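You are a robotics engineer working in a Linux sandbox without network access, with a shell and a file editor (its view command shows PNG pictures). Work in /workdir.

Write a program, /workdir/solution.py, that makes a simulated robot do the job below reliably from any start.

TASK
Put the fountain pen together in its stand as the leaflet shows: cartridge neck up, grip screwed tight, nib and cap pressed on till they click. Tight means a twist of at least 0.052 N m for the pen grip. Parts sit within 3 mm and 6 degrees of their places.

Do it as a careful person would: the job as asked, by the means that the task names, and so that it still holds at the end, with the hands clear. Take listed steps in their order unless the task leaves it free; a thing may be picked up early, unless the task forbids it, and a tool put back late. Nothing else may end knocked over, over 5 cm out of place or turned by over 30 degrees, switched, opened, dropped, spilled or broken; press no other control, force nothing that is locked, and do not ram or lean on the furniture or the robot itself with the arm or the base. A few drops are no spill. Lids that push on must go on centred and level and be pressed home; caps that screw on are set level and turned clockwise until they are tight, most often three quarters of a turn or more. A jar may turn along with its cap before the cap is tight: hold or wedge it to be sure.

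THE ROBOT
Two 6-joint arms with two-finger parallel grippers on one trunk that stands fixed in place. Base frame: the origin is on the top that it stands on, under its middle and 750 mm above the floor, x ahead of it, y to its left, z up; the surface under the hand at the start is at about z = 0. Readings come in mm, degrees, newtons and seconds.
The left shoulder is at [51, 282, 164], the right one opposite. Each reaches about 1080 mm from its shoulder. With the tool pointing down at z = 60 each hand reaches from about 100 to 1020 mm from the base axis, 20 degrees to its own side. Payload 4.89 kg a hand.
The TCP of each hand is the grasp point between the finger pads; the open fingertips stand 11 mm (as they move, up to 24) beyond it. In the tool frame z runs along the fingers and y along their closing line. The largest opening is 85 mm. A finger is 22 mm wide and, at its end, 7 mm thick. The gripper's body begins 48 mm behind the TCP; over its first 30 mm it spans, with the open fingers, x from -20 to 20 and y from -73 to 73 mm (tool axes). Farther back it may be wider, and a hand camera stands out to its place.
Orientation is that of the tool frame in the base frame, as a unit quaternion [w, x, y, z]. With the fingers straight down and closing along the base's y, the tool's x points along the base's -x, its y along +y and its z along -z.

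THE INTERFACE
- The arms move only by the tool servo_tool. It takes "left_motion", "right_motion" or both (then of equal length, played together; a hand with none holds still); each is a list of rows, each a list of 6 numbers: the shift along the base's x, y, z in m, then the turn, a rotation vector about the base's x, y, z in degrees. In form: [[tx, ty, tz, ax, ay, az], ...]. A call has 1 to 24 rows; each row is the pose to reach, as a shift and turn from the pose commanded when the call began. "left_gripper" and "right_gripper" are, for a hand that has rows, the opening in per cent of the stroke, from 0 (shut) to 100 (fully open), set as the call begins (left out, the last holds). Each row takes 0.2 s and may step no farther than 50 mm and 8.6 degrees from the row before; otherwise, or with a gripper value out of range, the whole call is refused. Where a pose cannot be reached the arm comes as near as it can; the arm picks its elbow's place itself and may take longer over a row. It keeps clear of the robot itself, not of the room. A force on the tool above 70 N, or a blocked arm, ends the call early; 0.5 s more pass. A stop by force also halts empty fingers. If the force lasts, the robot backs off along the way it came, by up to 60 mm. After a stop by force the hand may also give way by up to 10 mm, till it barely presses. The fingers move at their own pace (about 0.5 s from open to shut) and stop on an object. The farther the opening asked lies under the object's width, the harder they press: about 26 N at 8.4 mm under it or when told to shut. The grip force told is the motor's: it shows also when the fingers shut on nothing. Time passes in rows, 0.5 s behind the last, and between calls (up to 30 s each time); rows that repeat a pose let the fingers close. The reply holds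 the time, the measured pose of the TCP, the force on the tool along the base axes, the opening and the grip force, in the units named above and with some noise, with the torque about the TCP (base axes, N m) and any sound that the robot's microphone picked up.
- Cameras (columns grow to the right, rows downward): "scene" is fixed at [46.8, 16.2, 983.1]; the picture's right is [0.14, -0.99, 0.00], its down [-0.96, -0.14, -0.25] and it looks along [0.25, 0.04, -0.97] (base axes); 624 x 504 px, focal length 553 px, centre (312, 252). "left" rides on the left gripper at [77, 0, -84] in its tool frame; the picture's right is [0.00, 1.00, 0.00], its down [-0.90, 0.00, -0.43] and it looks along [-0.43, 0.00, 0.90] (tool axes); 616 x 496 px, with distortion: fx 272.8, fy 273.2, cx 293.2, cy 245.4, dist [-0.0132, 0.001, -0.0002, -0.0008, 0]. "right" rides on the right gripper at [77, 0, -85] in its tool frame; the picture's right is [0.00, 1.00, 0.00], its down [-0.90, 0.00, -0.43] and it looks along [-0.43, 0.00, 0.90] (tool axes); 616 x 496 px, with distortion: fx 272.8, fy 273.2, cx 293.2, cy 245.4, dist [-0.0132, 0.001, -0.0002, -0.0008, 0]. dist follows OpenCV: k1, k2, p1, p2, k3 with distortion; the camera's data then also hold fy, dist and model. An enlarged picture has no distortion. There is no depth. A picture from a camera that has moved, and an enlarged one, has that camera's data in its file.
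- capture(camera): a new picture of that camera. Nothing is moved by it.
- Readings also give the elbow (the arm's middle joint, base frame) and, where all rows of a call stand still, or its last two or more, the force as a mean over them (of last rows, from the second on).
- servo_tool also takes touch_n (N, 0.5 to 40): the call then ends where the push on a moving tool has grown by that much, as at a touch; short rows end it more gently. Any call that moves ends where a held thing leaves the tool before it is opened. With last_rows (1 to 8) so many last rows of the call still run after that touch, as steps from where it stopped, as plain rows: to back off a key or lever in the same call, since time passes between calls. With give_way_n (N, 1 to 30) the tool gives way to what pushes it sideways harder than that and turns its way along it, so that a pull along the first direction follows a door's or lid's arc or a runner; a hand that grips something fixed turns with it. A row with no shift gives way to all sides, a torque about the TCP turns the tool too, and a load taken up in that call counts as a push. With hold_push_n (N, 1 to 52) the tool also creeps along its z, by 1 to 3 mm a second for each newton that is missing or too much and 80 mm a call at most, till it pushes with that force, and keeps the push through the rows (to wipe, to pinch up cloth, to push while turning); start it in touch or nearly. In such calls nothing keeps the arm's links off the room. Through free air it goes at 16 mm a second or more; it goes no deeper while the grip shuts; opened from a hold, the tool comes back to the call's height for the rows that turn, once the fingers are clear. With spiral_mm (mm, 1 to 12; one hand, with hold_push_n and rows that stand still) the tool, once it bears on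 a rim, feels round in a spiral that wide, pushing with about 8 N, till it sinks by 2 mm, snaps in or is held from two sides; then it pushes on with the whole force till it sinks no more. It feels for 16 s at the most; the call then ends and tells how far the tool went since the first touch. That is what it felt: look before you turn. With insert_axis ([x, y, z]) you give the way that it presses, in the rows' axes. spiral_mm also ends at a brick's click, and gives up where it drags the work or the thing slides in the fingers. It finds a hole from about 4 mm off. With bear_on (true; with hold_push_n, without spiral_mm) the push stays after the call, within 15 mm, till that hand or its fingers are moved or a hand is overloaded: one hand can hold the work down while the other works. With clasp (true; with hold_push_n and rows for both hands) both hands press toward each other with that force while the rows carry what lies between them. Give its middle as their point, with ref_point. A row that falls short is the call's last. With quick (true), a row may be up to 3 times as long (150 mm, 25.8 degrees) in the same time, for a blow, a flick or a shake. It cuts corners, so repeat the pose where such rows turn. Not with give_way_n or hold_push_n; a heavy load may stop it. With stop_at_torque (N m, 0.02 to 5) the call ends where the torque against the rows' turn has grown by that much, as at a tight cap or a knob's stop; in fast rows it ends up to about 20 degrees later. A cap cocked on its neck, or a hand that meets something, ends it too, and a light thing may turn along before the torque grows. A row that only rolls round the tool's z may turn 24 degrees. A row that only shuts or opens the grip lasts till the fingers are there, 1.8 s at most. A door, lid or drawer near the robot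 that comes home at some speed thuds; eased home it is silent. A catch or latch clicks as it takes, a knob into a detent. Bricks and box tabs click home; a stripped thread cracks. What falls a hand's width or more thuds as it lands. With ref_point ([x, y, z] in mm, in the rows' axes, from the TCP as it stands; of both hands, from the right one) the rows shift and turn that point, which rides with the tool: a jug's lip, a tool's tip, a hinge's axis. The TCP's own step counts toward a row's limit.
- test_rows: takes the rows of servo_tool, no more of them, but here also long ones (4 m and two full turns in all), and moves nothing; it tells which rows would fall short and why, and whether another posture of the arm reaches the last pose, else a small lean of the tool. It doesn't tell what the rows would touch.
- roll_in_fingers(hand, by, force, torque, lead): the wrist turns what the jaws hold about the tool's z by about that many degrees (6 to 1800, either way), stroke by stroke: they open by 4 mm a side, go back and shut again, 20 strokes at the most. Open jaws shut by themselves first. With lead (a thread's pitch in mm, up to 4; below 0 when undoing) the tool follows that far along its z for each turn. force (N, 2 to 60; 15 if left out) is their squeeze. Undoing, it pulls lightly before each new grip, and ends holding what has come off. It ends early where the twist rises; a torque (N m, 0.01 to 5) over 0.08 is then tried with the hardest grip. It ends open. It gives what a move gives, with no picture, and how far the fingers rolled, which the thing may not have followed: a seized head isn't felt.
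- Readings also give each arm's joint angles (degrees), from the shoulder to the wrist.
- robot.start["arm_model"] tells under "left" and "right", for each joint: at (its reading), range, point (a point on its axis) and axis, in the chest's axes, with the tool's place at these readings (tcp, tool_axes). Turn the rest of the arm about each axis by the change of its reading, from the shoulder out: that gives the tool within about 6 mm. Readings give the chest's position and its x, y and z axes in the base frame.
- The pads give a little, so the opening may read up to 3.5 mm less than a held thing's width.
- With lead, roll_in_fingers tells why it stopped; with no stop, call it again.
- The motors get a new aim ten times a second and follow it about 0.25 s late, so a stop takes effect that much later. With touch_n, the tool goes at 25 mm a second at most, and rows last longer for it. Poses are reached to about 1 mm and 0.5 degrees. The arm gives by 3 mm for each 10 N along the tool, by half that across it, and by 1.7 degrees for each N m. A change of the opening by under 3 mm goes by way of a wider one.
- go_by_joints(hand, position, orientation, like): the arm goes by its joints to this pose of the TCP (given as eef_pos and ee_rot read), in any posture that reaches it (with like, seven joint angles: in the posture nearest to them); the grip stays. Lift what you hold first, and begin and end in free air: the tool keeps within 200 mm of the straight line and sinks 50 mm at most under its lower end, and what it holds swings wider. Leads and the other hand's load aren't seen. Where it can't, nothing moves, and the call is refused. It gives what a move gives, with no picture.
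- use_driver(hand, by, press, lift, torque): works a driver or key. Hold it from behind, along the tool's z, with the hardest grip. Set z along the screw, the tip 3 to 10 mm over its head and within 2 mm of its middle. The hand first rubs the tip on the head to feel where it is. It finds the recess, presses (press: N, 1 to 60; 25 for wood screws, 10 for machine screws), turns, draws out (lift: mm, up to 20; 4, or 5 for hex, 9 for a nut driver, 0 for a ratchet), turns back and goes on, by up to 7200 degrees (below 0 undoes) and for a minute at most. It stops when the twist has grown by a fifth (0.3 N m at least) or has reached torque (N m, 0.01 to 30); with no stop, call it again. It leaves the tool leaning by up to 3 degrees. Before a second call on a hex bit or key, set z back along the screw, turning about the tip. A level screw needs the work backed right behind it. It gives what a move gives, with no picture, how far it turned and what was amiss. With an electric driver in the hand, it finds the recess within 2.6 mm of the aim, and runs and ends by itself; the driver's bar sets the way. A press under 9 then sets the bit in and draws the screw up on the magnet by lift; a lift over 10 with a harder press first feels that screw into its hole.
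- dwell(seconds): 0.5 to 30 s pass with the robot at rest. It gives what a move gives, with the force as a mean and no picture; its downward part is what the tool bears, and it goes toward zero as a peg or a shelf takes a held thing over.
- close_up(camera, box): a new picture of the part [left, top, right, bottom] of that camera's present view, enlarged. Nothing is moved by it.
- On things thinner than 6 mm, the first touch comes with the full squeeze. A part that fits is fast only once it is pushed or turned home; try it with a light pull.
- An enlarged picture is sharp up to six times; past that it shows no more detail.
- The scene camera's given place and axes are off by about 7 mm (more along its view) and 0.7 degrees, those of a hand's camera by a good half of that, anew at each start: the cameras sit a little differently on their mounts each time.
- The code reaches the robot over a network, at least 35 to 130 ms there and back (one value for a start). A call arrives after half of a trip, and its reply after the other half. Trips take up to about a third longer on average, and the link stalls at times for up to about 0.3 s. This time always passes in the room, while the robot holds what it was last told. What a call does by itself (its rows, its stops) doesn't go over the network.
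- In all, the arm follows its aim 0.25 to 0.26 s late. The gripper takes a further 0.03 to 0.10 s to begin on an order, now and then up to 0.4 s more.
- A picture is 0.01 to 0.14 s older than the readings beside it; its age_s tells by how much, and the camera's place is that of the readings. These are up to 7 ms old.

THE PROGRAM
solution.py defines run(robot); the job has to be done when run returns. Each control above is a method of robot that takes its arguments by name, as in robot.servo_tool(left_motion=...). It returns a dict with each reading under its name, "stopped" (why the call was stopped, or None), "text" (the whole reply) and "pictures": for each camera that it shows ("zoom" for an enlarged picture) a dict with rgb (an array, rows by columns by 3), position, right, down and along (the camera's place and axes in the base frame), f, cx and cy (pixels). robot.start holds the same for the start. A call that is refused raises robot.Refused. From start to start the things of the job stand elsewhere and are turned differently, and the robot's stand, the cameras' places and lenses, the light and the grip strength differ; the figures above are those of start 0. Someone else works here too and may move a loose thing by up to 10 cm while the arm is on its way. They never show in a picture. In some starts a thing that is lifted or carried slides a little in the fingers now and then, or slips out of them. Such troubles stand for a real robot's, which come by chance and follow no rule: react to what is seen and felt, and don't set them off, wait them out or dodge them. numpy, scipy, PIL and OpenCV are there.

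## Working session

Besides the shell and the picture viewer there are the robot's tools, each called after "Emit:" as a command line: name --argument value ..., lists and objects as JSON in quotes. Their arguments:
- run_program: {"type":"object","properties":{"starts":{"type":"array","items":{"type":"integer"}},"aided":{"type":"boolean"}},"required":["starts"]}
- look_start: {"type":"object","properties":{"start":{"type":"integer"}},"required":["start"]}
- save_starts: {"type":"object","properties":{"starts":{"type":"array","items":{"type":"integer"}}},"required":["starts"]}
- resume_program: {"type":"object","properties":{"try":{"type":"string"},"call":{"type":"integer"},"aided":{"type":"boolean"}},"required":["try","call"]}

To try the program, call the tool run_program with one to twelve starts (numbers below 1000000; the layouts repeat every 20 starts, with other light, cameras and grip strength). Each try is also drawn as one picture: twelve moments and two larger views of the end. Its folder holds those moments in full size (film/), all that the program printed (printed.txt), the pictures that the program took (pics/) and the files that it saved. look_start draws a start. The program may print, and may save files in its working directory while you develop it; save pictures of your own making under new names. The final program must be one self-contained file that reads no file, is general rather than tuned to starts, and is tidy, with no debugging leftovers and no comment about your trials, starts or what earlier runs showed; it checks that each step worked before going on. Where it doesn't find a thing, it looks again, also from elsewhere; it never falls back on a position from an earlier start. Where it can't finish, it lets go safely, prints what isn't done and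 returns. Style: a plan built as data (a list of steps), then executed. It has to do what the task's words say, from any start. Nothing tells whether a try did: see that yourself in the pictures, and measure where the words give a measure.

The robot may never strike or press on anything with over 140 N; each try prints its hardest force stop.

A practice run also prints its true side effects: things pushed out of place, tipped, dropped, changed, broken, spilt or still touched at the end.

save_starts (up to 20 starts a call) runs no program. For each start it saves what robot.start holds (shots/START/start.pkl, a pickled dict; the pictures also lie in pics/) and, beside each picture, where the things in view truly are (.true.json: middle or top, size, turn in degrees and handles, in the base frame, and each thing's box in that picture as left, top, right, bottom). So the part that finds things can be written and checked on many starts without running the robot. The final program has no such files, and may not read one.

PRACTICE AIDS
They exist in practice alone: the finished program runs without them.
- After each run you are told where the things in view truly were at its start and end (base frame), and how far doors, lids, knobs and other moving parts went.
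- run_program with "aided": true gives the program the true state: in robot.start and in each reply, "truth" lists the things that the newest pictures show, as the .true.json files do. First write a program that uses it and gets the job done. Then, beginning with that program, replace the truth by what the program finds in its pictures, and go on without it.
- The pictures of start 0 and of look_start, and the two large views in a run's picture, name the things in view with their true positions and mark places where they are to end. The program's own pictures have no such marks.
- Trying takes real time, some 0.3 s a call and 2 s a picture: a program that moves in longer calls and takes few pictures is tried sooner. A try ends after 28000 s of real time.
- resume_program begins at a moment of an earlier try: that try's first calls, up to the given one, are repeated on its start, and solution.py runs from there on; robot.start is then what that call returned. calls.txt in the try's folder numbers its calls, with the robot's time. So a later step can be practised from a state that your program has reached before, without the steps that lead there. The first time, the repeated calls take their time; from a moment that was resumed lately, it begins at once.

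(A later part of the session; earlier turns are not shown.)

```bash
cd /workdir && cat src/00_head.py src/10_arm.py src/20_view.py
```

```text
"""Puts the fountain pen together in its stand.

The hand cameras find the stand, the rack, the parts and the leaflet, and are calibrated on the
stand's outline.  PLAN lists the leaflet's steps; each is carried out by whichever arm has room for
it, checked by sight and feel, and tried again if it did not work.
Lengths are in mm, angles in degrees, places in the base frame.
"""
import contextlib
import copy
import itertools
from collections import Counter
from dataclasses import dataclass, field

import cv2
import numpy as np
from scipy.optimize import least_squares
from scipy.spatial.transform import Rotation

HANDS = ("left", "right")
UP = np.array([0.0, 0.0, 1.0])


class Trouble(Exception):
    """A step did not work; the message says what was seen or felt."""


class Missed(Trouble):
    """Something is not where it was last seen."""


class NoWay(Trouble):
    """An arm cannot get to a pose."""


def unit(v):
    v = np.asarray(v, float)
    return v / np.maximum(np.linalg.norm(v, axis=-1, keepdims=True), 1e-9)


def wrap(angle, period=360.0):
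    return (angle + period / 2) % period - period / 2


def heading(angle):
    """The level unit vector(s) at this angle from the base's x."""
    a = np.radians(angle)
    return np.stack([np.cos(a), np.sin(a), np.zeros_like(a)], axis=-1)


def bearing(v):
    return float(np.degrees(np.arctan2(v[1], v[0])))


def turn(vector):
    """The rotation matrix of a rotation vector."""
    return Rotation.from_rotvec(vector, degrees=True).as_matrix()


def turn_between(start, end):
    """The rotation vector that takes the axes `start` to the axes `end`."""
    return Rotation.from_matrix(end @ start.T).as_rotvec(degrees=True)


def angle_between(a, b):
    return float(np.degrees(np.arccos(np.clip(unit(a) @ unit(b), -1, 1))))


def level_distance(a, b):
    return float(np.hypot(a[0] - b[0], a[1] - b[1]))


# ---------------------------------------------------------------- the arms and the room they need

SIDE = {"left": 1.0, "right": -1.0}
UPPER_ARM, FOREARM, WRIST_LINK, HAND_LENGTH, WRIST_OFFSET = 425.0, 392.0, 100.0, 242.0, 134.0
ROLL_LIMIT = 171.0
HIGH = 430.0                                 # the TCP's height where it is over everything on the table
PARKING = ((0, 330), (30, 330), (60, 330), (90, 430), (120, 500))  # swing and reach on the way aside
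TIP = 23.5                                   # how far nearly shut fingertips stand beyond the TCP
CAMERA_PLACE = np.array([77.0, 0.0, -84.0])  # in the tool frame, as drawn
CAMERA_AXES = turn([0, -25.5, 0]) @ np.array([[0.0, -1, 0], [1, 0, 0], [0, 0, 1]])
TRUNK = [((0, 0, 0), (0, 0, 40), 54), ((-85, 0, 90), (52, 0, 90), 30), ((0, 0, 90), (-150, 0, 900), 19)]


def shoulder_of(hand):
    return np.array([60.0, 420.0 * SIDE[hand], 164.0])


def arm_plane(hand, tcp, axis):
    """For TCP places and tool z axes: the arm's outward and sideways directions, the direction
    of its wrist link, and the wrist's distance along the outward direction."""
    side = SIDE[hand]
    wrist = tcp - HAND_LENGTH * axis - shoulder_of(hand)
    reach = np.sqrt(np.maximum(wrist[..., 0] ** 2 + wrist[..., 1] ** 2 - WRIST_OFFSET ** 2, 0))
    swing = side * np.degrees(np.arctan2(side * wrist[..., 1], wrist[..., 0]) + np.arctan2(WRIST_OFFSET, reach))
    outward, sideways = heading(swing), heading(swing + 90 * side)
    return outward, sideways, unit(side * np.cross(axis, sideways)), reach


def tool_axes(hand, tcp, axis, roll):
    """The tool's axes (as columns) when the last joint stands at `roll`."""
    link = arm_plane(hand, tcp, axis)[2]
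    roll = np.radians(roll)[..., None]
    x = -link * np.cos(roll) + np.cross(axis, link) * np.sin(roll)
    return np.stack([x, np.cross(axis, x), axis], axis=-1)


def roll_of(hand, tcp, axes):
    link = arm_plane(hand, tcp, axes[..., 2])[2]
    x = axes[..., 0]
    return np.degrees(np.arctan2(np.sum(x * np.cross(axes[..., 2], link), -1), -np.sum(x * link, -1)))


def pointing_down(yaw):
    """Tool axes with the fingers straight down and the camera looking toward `yaw`."""
    return np.column_stack([-heading(yaw), heading(yaw + 90), -UP])


def swung_out(hand, swing, reach):
    """A pose high over the table, with the arm swung out to its own side by this angle."""
    side = SIDE[hand]
    tcp = (shoulder_of(hand) * [1, 1, 0] + reach * heading(side * swing)
           - WRIST_OFFSET * heading(side * (swing + 90)) + HIGH * UP)
    return tcp, tool_axes(hand, tcp, -UP, np.array(0.0))


def arm_links(hand, tcp, axis):
    """The links as capsules (from, to, radius), and whether the joints allow each pose."""
    outward, sideways, link, reach = arm_plane(hand, tcp, axis)
    shoulder = np.broadcast_to(shoulder_of(hand), tcp.shape)
    wrist = tcp - HAND_LENGTH * axis
    pivot = wrist - WRIST_LINK * link
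    out, up = np.sum((pivot - shoulder) * outward, -1), pivot[..., 2] - shoulder[..., 2]
    span = np.hypot(out, up)
    lift = np.arctan2(out, up) - np.arccos(np.clip(
        (UPPER_ARM ** 2 + span ** 2 - FOREARM ** 2) / (2 * UPPER_ARM * span), -1, 1))
    elbow = shoulder + UPPER_ARM * (np.sin(lift)[..., None] * outward + np.cos(lift)[..., None] * UP)
    allowed = ((reach > 40) & (span > 166) & (span < 800) & (lift > np.radians(-90)) & (outward[..., 0] > -0.95)
               & (abs(np.sum(axis * sideways, -1)) < 0.87))
    return allowed, [
        (shoulder * [1, 1, 0], shoulder, 70), (shoulder, shoulder - 150 * sideways, 64),
        (shoulder - 138 * sideways, elbow - 138 * sideways, 56), (elbow - 150 * sideways, elbow, 64),
        (elbow - 7 * sideways, pivot + 127 * sideways, 44), (pivot + 150 * sideways, pivot, 46),
        (pivot - 20 * link, wrist, 46), (wrist - 20 * axis, tcp - 100 * axis, 46)]


def hand_balls(opening):
    """The fingers, their links and the camera, as balls (x, y, z, radius) in the tool frame."""
    half, tip = opening / 2, TIP - 12.5 * (opening / 85) ** 2
    balls = [(77, 0, -96, 34), (45, 0, -105, 26)] + [(0, y, -72, 25) for y in (-48, -24, 0, 24, 48)]
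    for side in (-1, 1):
        balls += [(x, side * (half + 3.5), tip - z, 3.5) for x in (-8, 0, 8) for z in (3.5, 10)]
        balls += [(x, side * (half + 7), tip - z, 7) for x in (-5, 5) for z in (18, 28)]
        balls += [(0, side * (half + 13), tip - 44, 15), (0, side * (0.6 * half + 33), -42, 19)]
    return np.array(balls, float)


def beads(start, end, radius, count=10):
    """A capsule as a row of balls."""
    return np.column_stack([np.linspace(start, end, count), np.full(count, radius)])


def in_gripper(points, opening):
    """Whether points in the tool frame lie in the fingers or the gripper's body, or next to the pads."""
    x, y, z = np.moveaxis(np.abs(points) * [1, 1, 0] + points * [0, 0, 1], -1, 0)
    back = TIP + 1 - z
    finger = (back > 0) & (x < np.where(back < 30, 12, 20)) & (y > opening / 2 - 0.5) & (y < opening / 2 + 9 + 0.8 * back)
    return (z > -75) & (finger | (z < -40) & (x < 30) & (y < 73))


def to_capsule(points, start, end, radius):
    start, along = np.asarray(start, float), np.subtract(end, start, dtype=float)
    start, along = start[..., None, :], along[..., None, :]
    t = np.clip(np.sum((points - start) * along, -1) / np.sum(along * along, -1), 0, 1)
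    return np.linalg.norm(points - start - t[..., None] * along, axis=-1) - radius


def capsule(start, end, radius):
    """Obstacles are functions that give the distance of points from them."""
    return lambda points: to_capsule(points, start, end, radius)


def cylinder(foot, axis, length, radius):
    def distance(points):
        along = (points - foot) @ axis
        return np.maximum.reduce([np.linalg.norm(points - foot - along[..., None] * axis, axis=-1) - radius,
                                  -along, along - length])
    return distance


def block(centre, yaw, length, width, top, lean=0.0):
    """A block on the table; its near long side may lean back."""
    def distance(points):
        along, across = (points - centre) @ heading(yaw), (points - centre) @ heading(yaw + 90)
        front = -(across + width / 2) * np.cos(np.radians(lean)) + points[..., 2] * np.sin(np.radians(lean))
        return np.maximum.reduce([abs(along) - length / 2, front, across - width / 2, points[..., 2] - top])
    return distance


def clearance(hand, tcp, axes, opening, obstacles, load=None):
    """For each pose, the least gap between arm, hand and load and the robot, table and obstacles."""
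    allowed, links = arm_links(hand, tcp, axes[..., 2])
    balls = hand_balls(opening) if load is None else np.vstack([hand_balls(opening), load])
    points = [tcp[:, None] + np.einsum("nij,kj->nki", axes, balls[:, :3])]
    radii = [balls[:, 3]]
    for (start, end, radius), count in zip(links[:2:-1], (5, 3, 4, 8, 3)):
        points.append(start[:, None] + np.linspace(0, 1, count)[:, None] * (end - start)[:, None])
        radii.append(np.full(count, radius))
    points, radii = np.concatenate(points, axis=1), np.concatenate(radii)
    gaps = np.minimum.reduce([points[..., 2] + 8] + [obstacle(points) for obstacle in obstacles]
                             + [to_capsule(points, *part) for part in TRUNK]) - radii
    outer = len(balls) + 8
    own = np.minimum.reduce([to_capsule(points[:, :outer], *link) for link in links[:3]]) - radii[:outer] - 8
    forearm = to_capsule(points[:, :len(balls)], *links[4]) - radii[:len(balls)]
    gap = np.minimum.reduce([gaps.min(1), own.min(1), forearm.min(1)])
    return np.where(allowed & (abs(roll_of(hand, tcp, axes)) <= ROLL_LIMIT + 2), gap, -99.0)


def sweep(hand, start, end, step=40.0):
    """Poses on the straight way between two poses (TCP, axes), at most a row's length apart."""
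    (p0, r0), (p1, r1) = start, end
    a, b = roll_of(hand, p0, r0), roll_of(hand, p1, r1)
    count = max(1, int(np.ceil(max(np.linalg.norm(p1 - p0) / step, abs(b - a) / 8))))
    while True:
        t = np.linspace(0, 1, count + 1)
        tcp = p0 + t[:, None] * (p1 - p0)
        axes = tool_axes(hand, tcp, unit(r0[:, 2] + t[:, None] * (r1[:, 2] - r0[:, 2])), a + t * (b - a))
        steps = Rotation.from_matrix(axes[1:] @ axes[:-1].transpose(0, 2, 1)).magnitude()
        if np.degrees(steps.max()) < 8 or count > 150:
            return tcp, axes
        count += 1 + count // 8


def find_route(hand, start, end, gap_at):
    """The poses of a clear way from start to end, or None.  `gap_at` gives the clearance of poses.
    The way goes straight if it can, else over and around, and never comes closer than its ends do."""
    (p0, r0), (p1, r1) = start, end
    end_gaps = gap_at(np.array([p0, p1]), np.array([r0, r1]))
    rolls = roll_of(hand, p0, r0), roll_of(hand, p1, r1)

    def between(place, share):
        axis = unit(r0[:, 2] + share * (r1[:, 2] - r0[:, 2]))
        return place, tool_axes(hand, place, axis, np.array(rolls[0] + share * (rolls[1] - rolls[0])))

    def is_clear(a, b):
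        tcp, axes = sweep(hand, a, b, step=10.0)
        needed = np.minimum.reduce([np.full(len(tcp), 14.0)] + [
            gap - 1.5 + 0.1 * np.linalg.norm(tcp - p, axis=1) for gap, p in zip(end_gaps, (p0, p1))])
        return bool(np.all(gap_at(tcp, axes) >= needed))

    routes = [[start, end]]
    for rise in (0, 30, 70, 120, 180, 260):
        z = max(p0[2], p1[2]) + rise
        over = [(np.array([p[0], p[1], z]), r) for p, r in (start, end)]
        routes.append([start, *over, end])
        for x, y in itertools.product((190, 260, 330), (-260, -130, 0, 130, 260)):
            place = np.array([x, y, z], float)
            routes.append([start, over[0], between(place, 0.5), over[1], end])
            routes.append([start, over[0], between(place, 0), between(place, 1), over[1], end])
    routes.sort(key=lambda way: 25 * len(way) + sum(np.linalg.norm(b[0] - a[0]) for a, b in zip(way, way[1:])))
    known = {}
    for way in routes:
        for a, b in zip(way, way[1:]):
            key = np.round(np.r_[a[0], a[1].ravel(), b[0], b[1].ravel()], 2).tobytes()
            if key not in known:
                known[key] = is_clear(a, b)
            if not known[key]:
                break
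        else:
            return way
    return None


# ---------------------------------------------------------------- pictures

@dataclass
class Mount:
    """How a camera truly sits, against its given place: shift and turn in its own axes."""
    error: np.ndarray = field(default_factory=lambda: np.zeros(6))
    offset: np.ndarray = field(default_factory=lambda: np.zeros(3))  # of its given place from the TCP readings
    calibrated: bool = False


class View:
    """A picture without distortion, with the geometry to go between it and the room."""

    def __init__(self, picture, mount, pose=None, covers=()):
        self.rgb, self.mount, self.pose, self.covers = picture["rgb"], mount, pose, list(covers)
        self.f, self.centre = picture["f"], np.array([picture["cx"], picture["cy"]]) - 0.5
        self.given_place = np.array(picture["position"], float)
        self.given_axes = Rotation.from_matrix(
            np.column_stack([picture["right"], picture["down"], picture["along"]])).as_matrix()
        self.size, self.fields = np.array(self.rgb.shape[1::-1]), {}

    def camera(self, error=None):
        error = self.mount.error if error is None else error
        return self.given_place - self.mount.offset + self.given_axes @ error[:3], self.given_axes @ turn(error[3:])

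    @property
    def eye(self):
        return self.camera()[0]

    def project(self, points, error=None):
        place, axes = self.camera(error)
        local = (np.asarray(points, float) - place) @ axes
        return self.centre + self.f * local[..., :2] / np.maximum(local[..., 2:], 1.0)

    def rays(self, pixels):
        flat = (np.asarray(pixels, float) - self.centre) / self.f
        return np.concatenate([flat, np.ones_like(flat[..., :1])], axis=-1) @ self.camera()[1].T

    def at_height(self, pixels, z):
        rays = self.rays(pixels)
        return self.eye + rays * ((z - self.eye[2]) / np.minimum(rays[..., 2:], -1e-3))

    def shows(self, pixels, margin=2):
        return np.all((pixels >= margin) & (pixels <= self.size - 1 - margin), axis=-1)

    def pixels_per_mm(self, point):
        place, axes = self.camera()
        return self.f / max(float((point - place) @ axes[:, 2]), 1.0)
```

```bash
cd /workdir && cat src/30_fit.py src/40_things.py src/45_survey.py
```

```text
# ---------------------------------------------------------------- fitting known shapes to edges

@dataclass(frozen=True, eq=False)
class Shape:
    """A round or hexagonal body on its own z axis, foot at z = 0."""
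    profile: tuple          # (height, radius) from foot to top; for a hexagon, half the width over flats
    rims: tuple = ()        # (height, radius) of edges that run round it
    bores: tuple = ()       # (height, radius) of round openings
    flanks: tuple = ()      # height ranges whose outline stands out
    lines: tuple = ()       # straight edges, as pairs of points
    hexagon: bool = False

    @property
    def length(self):
        return self.profile[-1][0]

    def radius_at(self, height):
        return np.interp(height, *zip(*self.profile))

    def contains(self, points, skin=0.25):
        if self.hexagon:
            radius = np.abs(points @ heading(np.array([0.0, 60.0, 120.0])).T).max(-1)
        else:
            radius = np.hypot(points[..., 0], points[..., 1])
        z = points[..., 2]
        return (z > skin) & (z < self.length - skin) & (radius < self.radius_at(z) - skin)

    def contour(self, eye):
        """Points and directions of the edges seen from `eye`, all in the shape's own frame."""
        points, directions, lines = [], [], list(self.lines)
        corners = heading(30.0 + 60 * np.arange(7)) / np.cos(np.pi / 6)
        for height, radius in self.bores + (() if self.hexagon else self.rims):
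            angles = np.linspace(0, 360, int(14 + 4 * radius), endpoint=False)
            points.append(radius * heading(angles) + height * UP)
            directions.append(heading(angles + 90))
        if self.hexagon:
            lines += [(r * a + h * UP, r * b + h * UP) for h, r in self.rims for a, b in zip(corners, corners[1:])]
        for low, high in self.flanks:
            r0, r1 = self.radius_at(low), self.radius_at(high)
            if self.hexagon:
                sides = corners[:6]
            else:
                cosine = (r0 + (r1 - r0) / (high - low) * (eye[2] - low)) / max(np.hypot(*eye[:2]), 1e-6)
                spread = np.degrees(np.arccos(cosine)) if abs(cosine) < 0.9 else None
                sides = [] if spread is None else heading(bearing(eye) + np.array([spread, -spread]))
            lines += [(r0 * side + low * UP, r1 * side + high * UP) for side in sides]
        for start, end in np.array(lines, float):
            count = int(np.clip(np.linalg.norm(end - start) / 1.5, 6, 20))
            points.append(start + np.linspace(0.1, 0.9, count)[:, None] * (end - start))
            directions.append(np.tile(unit(end - start), (count, 1)))
        points, directions = np.vstack(points), np.vstack(directions)
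        seen = ~hidden_by(self.contains, points, eye)
        return points[seen], directions[seen]


def hidden_by(contains, points, eye):
    """Whether the way from each point to the eye leads through a body."""
    steps = np.r_[0:10:0.5, 10:90:1.5, 90:330:3]
    return contains(points[:, None] + steps[:, None] * unit(eye - points)[:, None]).any(1)


@dataclass
class Fit:
    values: np.ndarray
    support: float          # the share of the contour that lies on edges in the pictures
    origin: np.ndarray
    axes: np.ndarray


EDGE = 0.012                # the least step in log colour per pixel that counts as an edge


def edge_field(view, blur):
    """The picture's colour gradients as a structure tensor (xx, xy, yy)."""
    if blur not in view.fields:
        rgb = view.rgb.astype(np.float32)
        level = np.log(cv2.GaussianBlur(rgb, (0, 0), blur) + 0.2 * float(np.median(rgb)) + 2)
        channels = level @ np.array([[0.33, 1.1, -0.9], [0.34, 0, 1.8], [0.33, -1.1, -0.9]], np.float32)
        gy, gx = (g * (0.5 + blur) / 1.7 for g in np.gradient(channels, axis=(0, 1)))
        view.fields[blur] = np.dstack([(gx * gx).sum(2), (gx * gy).sum(2), (gy * gy).sum(2)])
    return view.fields[blur]


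def sample(image, pixels):
    """An image's values at pixel places (an array with two leading dimensions); 0 outside it."""
    pixels = pixels.astype(np.float32)
    return np.concatenate([cv2.remap(image, part[..., 0], part[..., 1], cv2.INTER_LINEAR)
                           for part in np.array_split(pixels, 1 + len(pixels) // 30000)])


def edge_strength(view, blur, pixels, normals):
    """How much more the colour changes across the contour than along it."""
    xx, xy, yy = np.moveaxis(sample(edge_field(view, blur), pixels), -1, 0)
    nx, ny = normals[..., 0], normals[..., 1]
    across = xx * nx * nx + 2 * xy * nx * ny + yy * ny * ny
    return np.sqrt(np.maximum(across - 2 * (xx + yy - across), 0))


def visible_contour(view, shape, origin, axes, covers):
    """The contour's points in the shape's frame, with their pixels and normals in the picture."""
    local, directions = shape.contour((view.eye - origin) @ axes)
    points = origin + local @ axes.T
    pixels = view.project(points)
    along = view.project(points + 0.2 * directions @ axes.T) - pixels
    keep = view.shows(pixels, 6) & (np.linalg.norm(along, axis=1) > 0.02 * view.pixels_per_mm(origin))
    for cover in [*view.covers, *covers]:
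        keep &= ~hidden_by(cover, points, view.eye)
    return local[keep], pixels[keep], unit(along[keep]) @ np.array([[0.0, 1], [-1, 0]])


def search(view, shape, placement, ranges, covers=()):
    """Tries all values in these ranges, the last of which is the turn about the shape's axis.
    Gives those at which the contour lies best on edges."""
    best, top = np.array([np.median(values) for values in ranges]), 0.0
    for spin in ranges[-1]:
        candidates = grid(*ranges[:-1], [spin])
        local, _, normals = visible_contour(view, shape, *placement(np.median(candidates, axis=0)), covers)
        if len(local) < 12:
            continue
        origins, axes = placement(candidates)
        strength = edge_strength(view, 2.2, view.project(origins[:, None] + local @ axes.transpose(0, 2, 1)), normals)
        scores = (strength / (strength + 2 * EDGE)).mean(1)
        if scores.max() > top:
            best, top = candidates[np.argmax(scores)], scores.max()
    return best


def refine(views, shape, placement, start, spread, covers=(), reaches=(6, 3, 2), calibrate=False):
    """Moves the shape until its contour lies on the nearest edges.  `placement` turns values into an
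    origin and axes; `spread` is how far each value may be expected to move.  With `calibrate` the
    views' camera mount is fitted as well."""
    mount, count = views[0].mount, len(start)
    prior, spread = np.array(start, float), np.array(spread, float)
    if calibrate:
        prior, spread = np.r_[prior, mount.error], np.r_[spread, 4, 4, 4, 0.5, 0.5, 0.5]
    values, support = prior, 0.0
    for reach in reaches:
        found, total = [], 0
        for view in views:
            local, pixels, normals = visible_contour(view, shape, *placement(values[:count]), covers)
            if len(local) < 8:
                continue
            offsets = np.arange(-reach - 1, reach + 1.1, 0.25)
            strength = edge_strength(view, 1.2, pixels[:, None] + offsets[:, None] * normals[:, None], normals[:, None])
            best = np.argmax(strength * np.exp(-0.5 * (offsets / reach) ** 2) * peaks(strength), axis=1)
            good = (best > 0) & (strength[np.arange(len(best)), best] > EDGE)
            found.append((view, local[good], (pixels + offsets[best, None] * normals)[good], normals[good]))
            total += len(local)

        def misses(trial):
            origin, axes = placement(trial[:count])
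            return np.concatenate([np.zeros(0)] + [
                np.sum((v.project(origin + p @ axes.T, trial[count:] if calibrate else None) - at) * n, 1)
                for v, p, at, n in found])

        if len(misses(values)) < 10:
            return Fit(values[:count], 0.0, *placement(values[:count]))
        for _ in range(3):
            weights = 1 / np.sqrt(1 + (misses(values) / (0.35 * reach)) ** 2)
            values = least_squares(lambda trial: np.r_[weights * misses(trial), 2 * (trial - prior) / spread],
                                   values, x_scale=spread, method="lm", max_nfev=40).x
        if calibrate:
            mount.error = values[count:]
        tolerance = max(1.6, 0.2 * views[0].pixels_per_mm(placement(values[:count])[0]))
        support = float(np.sum(abs(misses(values)) < tolerance)) / total
    return Fit(values[:count], support, *placement(values[:count]))


def peaks(profiles):
    """Marks the local maxima along each row."""
    marks = np.zeros(profiles.shape, bool)
    marks[:, 1:-1] = (profiles[:, 1:-1] >= profiles[:, :-2]) & (profiles[:, 1:-1] > profiles[:, 2:])
    return marks


def grid(*ranges):
    return np.stack(np.meshgrid(*ranges, indexing="ij"), axis=-1).reshape(-1, len(ranges))


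def around(middle, reach, step):
    return middle + step * np.arange(-round(reach / step), round(reach / step) + 1)


def standing(z):
    """The placement of an upright thing with its foot at height z, from (x, y, yaw)."""
    def placement(values):
        x, y, yaw = np.moveaxis(np.asarray(values, float), -1, 0)
        up = np.broadcast_to(UP, heading(yaw).shape)
        return np.stack([x, y, z + 0 * x], axis=-1), np.stack([heading(yaw), heading(yaw + 90), up], axis=-1)
    return placement


def near(origin, axes, pivot, across):
    """The placement of a thing near this pose, from a shift and a lean about the point `pivot` up
    its axis, and a turn about that axis.  Their y runs along `across`, their z along the axis."""
    x = unit(np.cross(across, axes[:, 2]))
    frame = np.column_stack([x, np.cross(axes[:, 2], x), axes[:, 2]])

    def placement(values):
        turned = turn(values[..., 3:5] @ frame[:, :2].T) @ axes @ turn(values[..., 5:] * UP)
        return origin + values[..., :3] @ frame.T + pivot * (axes[:, 2] - turned[..., 2]), turned
    return placement


def body(contains, origin, axes):
    """A cover: a function that tells which points of the room lie in a body at this pose."""
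    return lambda points: contains((points - origin) @ axes)


def below(z):
    return lambda points: points[..., 2] < z

# ---------------------------------------------------------------- the things of the job

STAND_TOP, RACK_TOP, RACK_LENGTH, RACK_WIDTH = 30.0, 20.0, 230.0, 60.0
LEAFLET_WIDTH, LEAFLET_DEPTH, LEAFLET_TOP, LEAFLET_LEAN = 420.0, 193.0, 265.0, 27.0
LEAFLET_STANDS = ((-154, 196), (-53, 166), (48, 166), (150, 164), (-159, 23), (-56, 23), (47, 33), (149, 63))


def outline(*corners):
    return tuple(zip(corners, corners[1:] + corners[:1]))


STAND = Shape(((0, 41.85), (29.5, 41.85)), rims=((29.5, 41.85),), hexagon=True)
RACK = Shape(((0, 0), (RACK_TOP, 0)), lines=outline(*[
    (u * RACK_LENGTH / 2, v * RACK_WIDTH / 2, RACK_TOP) for u, v in ((1, 1), (-1, 1), (-1, -1), (1, -1))]))


@dataclass(frozen=True, eq=False)
class Part:
    name: str
    shape: Shape
    radius: float       # of the room it takes
    width: float        # between the pads
    hold: float         # the TCP's height over its foot when it is held
    slot: float         # its place along the rack
    rack_z: float       # its foot's height in the rack,
    entry_z: float      # where it enters the stand or pen,
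    seat_z: float       # and in the finished pen


BARREL = Part(
    "barrel", radius=8.7, width=15.0, hold=69.0, slot=-90, rack_z=5, entry_z=30, seat_z=5,
    shape=Shape(((0, 7.45), (66, 7.45)), rims=((0.3, 7.4), (65.7, 7.4)), bores=((66, 5.5),), flanks=((0, 66),),
                hexagon=True))
CARTRIDGE = Part(
    "cartridge", radius=3.6, width=7.2, hold=76.0, slot=45, rack_z=5, entry_z=71, seat_z=9,
    shape=Shape(((0, 3.55), (64, 3.55), (68, 2.2), (72, 2.2)), rims=((0, 3.55), (64, 3.55), (72, 2.2)),
                flanks=((0, 64), (68, 72))))
GRIP = Part(
    "grip", radius=7.5, width=12.0, hold=42.0, slot=-45, rack_z=13, entry_z=81, seat_z=64,
    shape=Shape(((0, 4.8), (6.7, 4.8), (6.8, 7.4), (11, 7.4), (11.1, 5.7), (28, 5.7), (30, 5.9), (37, 5.9)),
                rims=((8, 7.4), (10.6, 7.4), (37, 5.9)), bores=((37, 3.3),), flanks=((7, 11), (12, 37))))
BLADE_RIBS = (((2.95, -1.0, 21.5), (3.6, -0.75, 29.3), (0.15, -0.95, 40)),
              ((1.3, -2.55, 21.5), (1.8, -3.1, 29.3), (0.15, -1.05, 40)))
NIB = Part(
    "nib", radius=4.5, width=9.1, hold=37.5, slot=90, rack_z=8, entry_z=101, seat_z=89,
    shape=Shape(((0, 2.55), (11.9, 2.55), (12, 4.45), (20.4, 4.45), (20.5, 2.3), (30, 2.3), (35, 0.5), (40, 0.1)),
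                rims=((0, 2.55), (12.1, 4.45), (20.4, 4.45)), flanks=((0, 11.9), (12, 20.4)),
                lines=tuple(np.multiply(rib[k:k + 2], (side, 1, 1))
                            for rib in BLADE_RIBS for k in (0, 1) for side in (1, -1))))
CAP = Part(
    "cap", radius=10.6, width=17.3, hold=60.0, slot=0, rack_z=20, entry_z=101, seat_z=75,
    shape=Shape(((0, 8.55), (58.8, 8.55), (61, 6.95)), flanks=((0, 58.8),),
                rims=((0, 8.55), (2, 8.6), (5.1, 8.6), (58.8, 8.55), (61, 6.95)),
                lines=tuple(((x, -10.0, 20), (x, -10.0, 56)) for x in (-2.1, 2.1))))
PARTS = (BARREL, CARTRIDGE, GRIP, NIB, CAP)


def leaflet_points(values, across, slant):
    """Places on the leaflet's leaning board, for leaflets at (x, y, yaw)."""
    origin, axes = standing(0)(values)
    lean = np.radians(LEAFLET_LEAN)
    local = np.column_stack([across, slant * np.sin(lean) - LEAFLET_DEPTH / 2, slant * np.cos(lean)])
    return origin[..., None, :] + np.einsum("...ij,kj->...ki", axes, local)


# ---------------------------------------------------------------- finding things on the table

CELL = 3.0
TABLE_X, TABLE_Y = np.arange(-60, 520, CELL), np.arange(-480, 480, CELL)
TABLE = grid(TABLE_X, TABLE_Y, [0.0]).reshape(len(TABLE_X), len(TABLE_Y), 3)
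SEEN, GREEN, ORANGE, DARK = range(4)


class Overview:
    """A wide picture as maps of how green, orange and dark it is against the table.
    `balls` (x, y, z, radius) mark where the robot itself is in the picture."""

    def __init__(self, view, balls):
        self.view, seen = view, np.ones(view.rgb.shape[:2], np.uint8)
        place, axes = view.camera()
        for ball in balls[(balls[:, :3] - place) @ axes[:, 2] > balls[:, 3] + 5]:
            rim = ball[:3] + (ball[3] + 3) * heading(np.arange(0, 360, 30.0)) @ facing(ball[:3] - place).T
            self.fill(seen, rim)
        level = np.log(cv2.GaussianBlur(view.rgb.astype(np.float32), (0, 0), 0.8) + 6)
        pixels = view.project(TABLE[50:130:3, 80:240:3])
        red, green, blue = np.moveaxis(level - np.median(
            sample(level, pixels)[sample(seen, pixels) > 0] if sample(seen, pixels).any() else level[0], axis=0), -1, 0)
        light = (red + green + blue) / 3
        around_it = cv2.morphologyEx(light, cv2.MORPH_CLOSE, cv2.getStructuringElement(cv2.MORPH_ELLIPSE, (25, 25)))
        self.maps = np.dstack([np.ones_like(light), np.clip(green - (red + blue) / 2, -0.04, 0.2),
                               np.clip(red - blue, -0.1, 0.45), np.clip(around_it - light, 0, 1)]) * seen[..., None]

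    def fill(self, image, points):
        pixels = np.clip(self.view.project(points), -3000, 3000).astype(np.int32)
        cv2.fillConvexPoly(image, cv2.convexHull(pixels), (0,) * 4)

    def without(self, bodies):
        """A copy that is blind to these convex bodies, each given by points round it."""
        other = copy.copy(self)
        other.maps = self.maps.copy()
        for body in bodies:
            self.fill(other.maps, body)
        return other

    def at(self, points):
        return sample(self.maps, self.view.project(points))


def facing(direction):
    """Axes whose z runs along this direction."""
    z = unit(direction)
    x = unit(np.cross(z, heading(0.0) if abs(z[2]) > 0.7 else UP))
    return np.column_stack([x, np.cross(z, x), z])


def contrast(overviews, channel, z, inside, outside):
    """For each cell of the table: how much stronger a tint is under one mask than under another."""
    maps = sum(overview.at(TABLE + z * UP) for overview in overviews)
    means = [cv2.filter2D(maps[..., channel], -1, mask, borderType=cv2.BORDER_CONSTANT)
             / np.maximum(cv2.filter2D(maps[..., SEEN], -1, mask, borderType=cv2.BORDER_CONSTANT), 0.8 * mask.sum())
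             for mask in (inside.astype(np.float32), outside.astype(np.float32))]
    return means[0] - means[1]


def best_cell(scores):
    index = np.unravel_index(np.argmax(scores), scores.shape)
    return TABLE[index][:2], float(scores[index])


def best_view(overviews, x, y):
    """The picture that shows most of this place, from most nearly above."""
    patch = grid(around(x, 45, 15), around(y, 45, 15), [RACK_TOP])[None]
    return max(overviews, key=lambda o: 1000 * o.at(patch)[..., SEEN].mean() - level_distance(o.view.eye, (x, y))).view


def find_leaflet(overviews):
    """The leaflet's (x, y, yaw), from the green stands printed on it."""
    marks = np.array(LEAFLET_STANDS, float)
    offsets = np.array([(-24, 0), (0, 0), (24, 0), (0, -8), (-51, 0), (51, 0), (-30, 72), (30, 72)], float)
    across, slant = (marks[:, None] + offsets).reshape(-1, 2).T
    weights = np.tile([1, 1, 1, 1, -1, -1, -1, -1], len(marks))

    def best(candidates):
        points = leaflet_points(candidates, across, slant)
        scores = sum(overview.at(points)[..., GREEN] @ weights for overview in overviews)
        return candidates[np.argmax(scores)], scores.max()

    (x, y, yaw), _ = best(grid(np.arange(250, 700, 14.0), np.arange(-400, 450, 18.0), np.arange(-122, -57, 8.0)))
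    values, score = best(grid(around(x, 15, 3), around(y, 20, 4), around(yaw, 8, 2)))
    return values if score > 0.5 else None


def find_stand(overviews):
    distance = np.linalg.norm(grid(around(0, 66, CELL), around(0, 66, CELL)), axis=1).reshape(45, 45)
    (x, y), score = best_cell(contrast(overviews, GREEN, STAND_TOP, (distance > 12) & (distance < 41),
                                       (distance > 52) & (distance < 66)))
    if score < 0.05:
        return None
    view = best_view(overviews, x, y)
    rough = search(view, STAND, standing(0), (around(x, 9, 1.5), around(y, 9, 1.5), around(0, 30, 3)))
    return refine([view], STAND, standing(0), rough, (5, 5, 8), reaches=(4, 2)).values


def find_rack(overviews, last_yaw=None):
    offsets = grid(around(0, 135, CELL), around(0, 135, CELL), [0.0]).reshape(91, 91, 3)
    found = []
    for yaw in np.arange(-180, 0, 6.0):
        outside = np.maximum(abs(offsets @ heading(yaw)) - RACK_LENGTH / 2, abs(offsets @ heading(yaw + 90)) - RACK_WIDTH / 2)
        found.append((*best_cell(contrast(overviews, ORANGE, RACK_TOP, outside < 0, (outside > 3) & (outside < 16))), yaw))
    (x, y), score, yaw = max(found, key=lambda item: item[1])
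    if score < 0.1:
        return None
    view = best_view(overviews, x, y)
    rough = search(view, RACK, standing(0), (around(x, 9, 1.5), around(y, 9, 1.5), around(yaw, 5, 1)))
    x, y, yaw = refine([view], RACK, standing(0), rough, (5, 5, 3), reaches=(4, 2)).values
    if last_yaw is None:
        ends = np.array([[[x, y, z] + BARREL.slot * heading(way) for z in range(35, 70, 5)] for way in (yaw, yaw + 180)])
        last_yaw = yaw + 180 * np.argmin(sum(overview.at(ends)[..., ORANGE].sum(1) for overview in overviews))
    return np.array([x, y, last_yaw + wrap(yaw - last_yaw, 180)])


def find_spots(overviews, heights, count):
    """The places on the table that are darkest at these heights in all the pictures that show them."""
    seen, dark = np.moveaxis(np.array([
        sum(overview.at(TABLE + z * UP)[..., [SEEN, DARK]] for z in heights) / len(heights)
        for overview in overviews]), -1, 0)
    each = dark / np.maximum(seen, 0.5)
    scores = np.sqrt(each.sum(0) / np.maximum((seen > 0.4).sum(0), 1.6) * np.where(seen > 0.4, each, 1).min(0))
    scores, spots = cv2.GaussianBlur(scores.astype(np.float32), (0, 0), 0.8), []
    while len(spots) < count and scores.max() > 0.16:
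        spots.append(best_cell(scores)[0])
        scores[np.linalg.norm(TABLE[..., :2] - spots[-1], axis=-1) < 25] = 0
    return spots
```

```bash
cd /workdir && cat src/50_robot.py src/60_bench.py src/70_moving.py
```

```text
# ---------------------------------------------------------------- moving, feeling, looking

class Link:
    """The robot's controls, with the newest readings and whether a click has been heard."""

    def __init__(self, robot):
        self.robot, self.readings, self.clicked = robot, dict(robot.start), False

    def call(self, control, **arguments):
        try:
            reply = getattr(self.robot, control)(**arguments)
        except self.robot.Refused as refusal:
            raise Trouble(f"{control} was refused: {refusal}") from refusal
        self.readings.update({name: value for name, value in reply.items() if name != "pictures"})
        self.clicked |= any(line.startswith("heard") and ("snap" in line or "click" in line)
                            for line in reply["text"].splitlines())
        return reply

    def picture(self, camera, box):
        return self.call("close_up", camera=camera, box=[float(edge) for edge in box])["pictures"]["zoom"]


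@dataclass
class Hold:
    """A part in the fingers: its foot and axes in the tool frame."""
    part: Part
    foot: np.ndarray
    axes: np.ndarray

    @classmethod
    def of(cls, part, pose, tcp, tool):
        return cls(part, (pose[0] - tcp) @ tool, tool.T @ pose[1])

    def balls(self):
        part = self.part
        ends = [self.foot + height * self.axes[:, 2] for height in (part.radius, part.shape.length - part.radius)]
        return beads(*ends, part.radius)

    def pose(self, tcp, axes):
        return tcp + axes @ self.foot, axes @ self.axes

    def tool_for(self, origin, axes):
        """The tool's pose(s) with the part at this pose or these poses."""
        tool = axes @ self.axes.T
        return origin - tool @ self.foot, tool


class Arm:
    """One arm with its gripper and hand camera."""

    def __init__(self, link, hand):
        self.link, self.hand, self.mount, self.hold = link, hand, Mount(), None
        self.misses = []    # poses that it has fallen short of
        lens = link.robot.start["pictures"][hand]
        self.f, self.centre, self.size = lens["f"], np.array([lens["cx"], lens["cy"]]), np.array(lens["rgb"].shape[1::-1])

    def reading(self, name):
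        return np.array(self.link.readings[f"{self.hand}_{name}"], float)

    @property
    def tcp(self):
        return self.reading("eef_pos")

    @property
    def axes(self):
        w, x, y, z = self.reading("ee_rot")
        return Rotation.from_quat([x, y, z, w]).as_matrix()

    @property
    def pose(self):
        return self.tcp, self.axes

    @property
    def opening(self):
        return float(self.reading("gripper_width"))

    @property
    def foot(self):
        """The place of the held part's foot."""
        return self.hold.pose(*self.pose)[0]

    @property
    def wrist_roll(self):
        return float(roll_of(self.hand, *self.pose))

    def rows_to(self, places, axes):
        tcp, now = self.pose
        return [[*map(float, (place - tcp) / 1000), *map(float, turn_between(now, r))] for place, r in zip(places, axes)]

    def play(self, rows, opening=None, **options):
        """Runs rows; tells why they were stopped, if they were."""
        if opening is not None:
            options[f"{self.hand}_gripper"] = float(np.clip(opening / 0.85, 0, 100))
        stopped = self.link.call("servo_tool", **{f"{self.hand}_motion": rows}, **options)["stopped"]
        if self.hold and (self.opening < 0.6 * self.hold.part.width or "left the" in (stopped or "")):
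            name, self.hold = self.hold.part.name, None
            raise Trouble(f"the {name} has slipped out of the fingers")
        return stopped

    def fell_short(self, tcp, axes):
        self.misses.append((tcp, axes))
        return NoWay(f"the {self.hand} arm cannot get to {np.round(tcp)}")

    def follow(self, way, step=40.0, opening=None):
        """Goes through these poses on straight ways."""
        legs = [sweep(self.hand, a, b, step) for a, b in zip([self.pose] + way, way)]
        places, axes = (np.concatenate([leg[k][1:] for leg in legs]) for k in (0, 1))
        for first in range(0, len(places), 21):
            rows = self.rows_to(places[first:first + 21], axes[first:first + 21])
            if self.play(rows + rows[-1:], opening) or np.linalg.norm(self.tcp - places[first + len(rows) - 1]) > 8:
                raise self.fell_short(*way[-1])

    def shift(self, by, step=40.0, **options):
        """Moves by a vector without turning; tells why it was stopped, if it was."""
        count = int(np.clip(np.ceil(np.linalg.norm(by) / step), 1, 24))
        return self.play([[*map(float, np.asarray(by) * (i + 1) / count / 1000), 0.0, 0.0, 0.0]
                          for i in range(count)], **options)

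    def settle(self, tcp, tolerance=0.45):
        """Nudges the TCP until it reads as at this place; the joints stick, so each stop scatters."""
        for attempt in range(8):
            error = tcp - self.tcp
            if np.hypot(*error[:2]) < tolerance + 0.04 * attempt and abs(error[2]) < 0.9:
                return
            self.shift(error * (0.8 if attempt == 0 else 0.5))
        if np.linalg.norm(tcp - self.tcp) > 2:
            raise self.fell_short(tcp, self.axes)

    def roll(self, by, step, **options):
        """Turns about the tool's z, clockwise from above; tells why it was stopped, if it was."""
        count = int(np.ceil(abs(by) / step))
        return self.play([[0.0, 0.0, 0.0, *map(float, self.axes[:, 2] * by * (i + 1) / count)]
                          for i in range(count)], **options)

    def twist(self, count):
        """The mean of some readings of the torque that works against a clockwise turn."""
        readings = []
        for _ in range(count):
            self.link.call("dwell", seconds=0.5)
            readings.append(-self.reading("wrist_torque") @ self.axes[:, 2])
        return float(np.mean(readings))

    def set_opening(self, opening):
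        self.play([[0.0] * 6] * 3, opening)

    def look(self, point=None, radius=None):
        """A picture of what lies within `radius` of `point`, or of the camera's whole field."""
        box = [0, 0, *self.size]
        if point is not None:
            tcp, axes = self.pose
            local = (point - tcp - axes @ CAMERA_PLACE) @ axes @ CAMERA_AXES - self.mount.error[:3]
            depth = max(local[2], 20.0)
            half = self.size / self.size[1] * np.clip(self.f * radius / depth, self.size[1] / 12, self.size[1] / 2)
            middle = np.clip(self.centre + self.f * local[:2] / depth, half, self.size - half)
            box = [*(middle - half), *(middle + half)]
        opening = self.opening
        return View(self.link.picture(self.hand, box), self.mount, self.pose,
                    [body(lambda points: in_gripper(points, opening), *self.pose)])

    def balls(self):
        """The arm, the hand and what it holds as balls in the base frame."""
        tcp, axes = self.pose
        hand = np.vstack([hand_balls(self.opening)] + ([self.hold.balls()] if self.hold else []))
        return np.vstack([np.column_stack([tcp + hand[:, :3] @ axes.T, hand[:, 3]])]
                         + [beads(*link) for link in arm_links(self.hand, tcp, axes[:, 2])[1]])

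# ---------------------------------------------------------------- what is known of the table

class Bench:
    """Where things were last seen.  Leaflet, stand and rack are (x, y, yaw); parts are (foot, axes)."""

    def __init__(self):
        self.leaflet = self.stand = self.rack = None
        self.racked = [part for part in PARTS if part is not GRIP]
        self.loose = {}     # parts on the table
        self.in_pen = {}    # parts that have been put in, with their turn against the stand and height over their seat
        self.stale = True   # whether something has been missed where it was

    def pose_of(self, part):
        if part in self.in_pen:
            spin, height = self.in_pen[part]
            return standing(part.seat_z + height)(self.stand + [0, 0, spin])
        return self.slot_of(part) if part in self.racked and self.rack is not None else self.loose.get(part)

    def slot_of(self, part):
        origin, axes = standing(part.rack_z)(self.rack)
        return origin + part.slot * axes[:, 0], axes

    def placed(self, without=None):
        return [(part, *self.pose_of(part)) for part in PARTS if part is not without and self.pose_of(part) is not None]

    def note(self, part, pose):
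        """Takes in where a part has just been seen."""
        if part in self.racked:
            self.rack[:2] += (pose[0] - self.slot_of(part)[0])[:2]
        elif part in self.loose:
            self.loose[part] = pose

    def forget(self, part):
        self.loose.pop(part, None)
        self.in_pen.pop(part, None)
        self.racked = [other for other in self.racked if other is not part]

    def mouth(self):
        """The height of the top of the stand or of the pen in it."""
        return max([STAND_TOP] + [part.seat_z + part.shape.length for part in self.in_pen])

    def highest(self):
        """The height of the tallest thing that the hand has to pass over."""
        return max([STAND_TOP, GRIP.shape.length] + [origin[2] + part.shape.length * axes[2, 2]
                                                      for part, origin, axes in self.placed()])

    def obstacles(self, without=()):
        if self.leaflet is None:
            return [block(np.array([500.0, 0, 0]), -90, 1400, 800, LEAFLET_TOP + 10)]
        found = [block(self.leaflet * [1, 1, 0], self.leaflet[2], LEAFLET_WIDTH + 24, LEAFLET_DEPTH + 20,
                       LEAFLET_TOP + 10, LEAFLET_LEAN)]
        if self.rack is not None:
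            found.append(block(self.rack * [1, 1, 0], self.rack[2], RACK_LENGTH + 2, RACK_WIDTH + 2, RACK_TOP))
        if self.stand is not None:
            found.append(cylinder(self.stand * [1, 1, 0], UP, STAND_TOP, 48.5))
        return found + [cylinder(origin, axes[:, 2], part.shape.length, part.radius)
                        for part, origin, axes in self.placed() if part not in without]

    def covers(self, without=None):
        """The bodies that may hide a part, the stand or the rack from a camera."""
        found = [below(-0.3)] + [body(part.shape.contains, origin, axes) for part, origin, axes in self.placed(without)]
        if without in self.racked:
            found.append(below(RACK_TOP - 0.3))
        return found + [below(STAND_TOP - 0.3)] * (without in self.in_pen)

    def leaflet_hull(self):
        board = leaflet_points(self.leaflet, np.array([-1, 1, 1, -1]) * (LEAFLET_WIDTH / 2 + 10), np.array([-8, -8, 305, 305]))
        return np.vstack([board, board * [1, 1, 0]])

    def hulls(self):
        """Points round the stand, the rack and each part whose place is known."""
        def box(origin, axes, length, width, height):
            return origin + grid([-length / 2, length / 2], [-width / 2, width / 2], [0, height]) @ axes.T

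        ring = self.stand * [1, 1, 0] + 52 * heading(np.arange(0, 360, 30.0))
        return ([np.vstack([ring, ring + STAND_TOP * UP]),
                 box(*standing(0)(self.rack), RACK_LENGTH + 8, RACK_WIDTH + 8, RACK_TOP)]
                + [box(origin, axes, 2 * part.radius + 6, 2 * part.radius + 6, part.shape.length + 3)
                   for part, origin, axes in self.placed()])



# ---------------------------------------------------------------- getting about

ROOM = 2.0          # the least gap that the hand keeps from things
SPREAD = 16.0       # how much wider than a part the fingers open


class Mover:
    """Moves one arm at a time over the table, with the other one out of its way."""

    def __init__(self, robot):
        self.link, self.bench = Link(robot), Bench()
        self.arms = {hand: Arm(self.link, hand) for hand in HANDS}
        self.arm, self.parked = self.arms["left"], set()

    def gaps(self, hand, tcp, axes, opening, without=(), hold=None):
        """The clearance of poses of one arm; if it is not the one in use, once that one is parked."""
        other = self.arms[HANDS[1 - HANDS.index(hand)]]
        place, tool = swung_out(other.hand, *PARKING[-1]) if other is self.arm else other.pose
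        obstacles = [capsule(*link) for link in arm_links(other.hand, place, tool[:, 2])[1]]
        obstacles += [capsule(place, place - 100 * tool[:, 2], 110), *self.bench.obstacles(without)]
        return clearance(hand, tcp, axes, opening, obstacles, hold and hold.balls())

    def room(self, hand, tcp, axes, opening, without=(), hold=None):
        """The clearance of poses to choose from; none near a pose that the arm has fallen short of."""
        gaps = self.gaps(hand, tcp, axes, opening, without, hold)
        for place, tool in self.arms[hand].misses:
            gaps[(np.linalg.norm(tcp - place, axis=1) < 25) & (axes[..., 0] @ tool[:, 0] > 0.8)] = -99
        return gaps

    def travel(self, pose, opening=None):
        arm = self.arm
        width = max(arm.opening, opening or 0)
        way = find_route(arm.hand, arm.pose, pose,
                         lambda tcp, axes: self.gaps(arm.hand, tcp, axes, width, hold=arm.hold))
        if way is None:
            raise arm.fell_short(*pose)
        arm.follow(way[1:], step=25.0 if arm.hold else 40.0, opening=opening)

    def lowest(self, tcp, axes):
        """The height of the lowest point of the hand, and of what it holds, at this pose."""
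        balls = np.vstack([hand_balls(0)] + ([self.arm.hold.balls()] if self.arm.hold else []))
        return float(np.min(tcp[2] + balls[:, :3] @ axes[2] - balls[:, 3]))

    def over(self, tcp, axes):
        """This pose, lifted until the hand and what it holds are over all the parts."""
        return tcp + max(self.bench.highest() + 15 - self.lowest(tcp, axes), 0) * UP, axes

    def rise(self):
        """Lifts the hand straight up, slowly at first, until it is over all the parts."""
        arm = self.arm
        top, axes = self.over(*arm.pose)
        if top[2] - arm.tcp[2] > 35:
            arm.follow([(arm.tcp + 30 * UP, axes)], step=8.0)
            arm.follow([(top, axes)], step=25.0)
        elif top[2] - arm.tcp[2] > 1:
            arm.follow([(top, axes)], step=8.0)

    def switch_to(self, hand):
        """Parks the arm in use at its side and brings this one over the table."""
        arm = self.arm
        if arm.hand != hand and arm.hand not in self.parked:
            self.rise()
            swing = SIDE[arm.hand] * bearing(arm_plane(arm.hand, arm.tcp, arm.axes[:, 2])[0])
            way = [swung_out(arm.hand, *stop) for stop in PARKING if stop[0] > min(swing, 60) - 15]
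            self.travel(way[0])
            arm.follow(way[1:])
            self.parked.add(arm.hand)
        self.arm = self.arms[hand]
        if hand in self.parked:
            self.parked.remove(hand)
            self.arm.follow([swung_out(hand, *stop) for stop in PARKING[-2::-1]])

    def clear_the_view(self):
        for arm in self.arms.values():
            if arm.hand not in self.parked:
                arm.follow([(np.r_[arm.tcp[:2], HIGH], arm.axes)])
        self.switch_to("right")

    def hover_near(self, place, yaw=None):
        """Goes to where the camera looks down on this place, if it can toward `yaw`;
        tells whether there is room for that."""
        arm, yaws = self.arm, np.arange(-180, 180, 15.0)
        axes = np.array([pointing_down(way) for way in yaws])
        turns = abs(wrap(yaws - (bearing(-arm.axes[:, 0]) if yaw is None else yaw)))
        for ahead, extra in itertools.product((20, 60, -40), (5, 65)):
            tcp = np.r_[place[:2], self.over(np.zeros(3), axes[0])[0][2] + extra] + ahead * heading(yaws)
            gaps = self.room(arm.hand, tcp, axes, max(arm.opening, 30), hold=arm.hold)
            if gaps.max() > 12:
                best = np.argmax(np.where(gaps > 12, np.minimum(gaps, 18) - turns / 15, -99))
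                self.travel((tcp[best], axes[best]), opening=None if arm.hold else 30)
                return True
        return False
```

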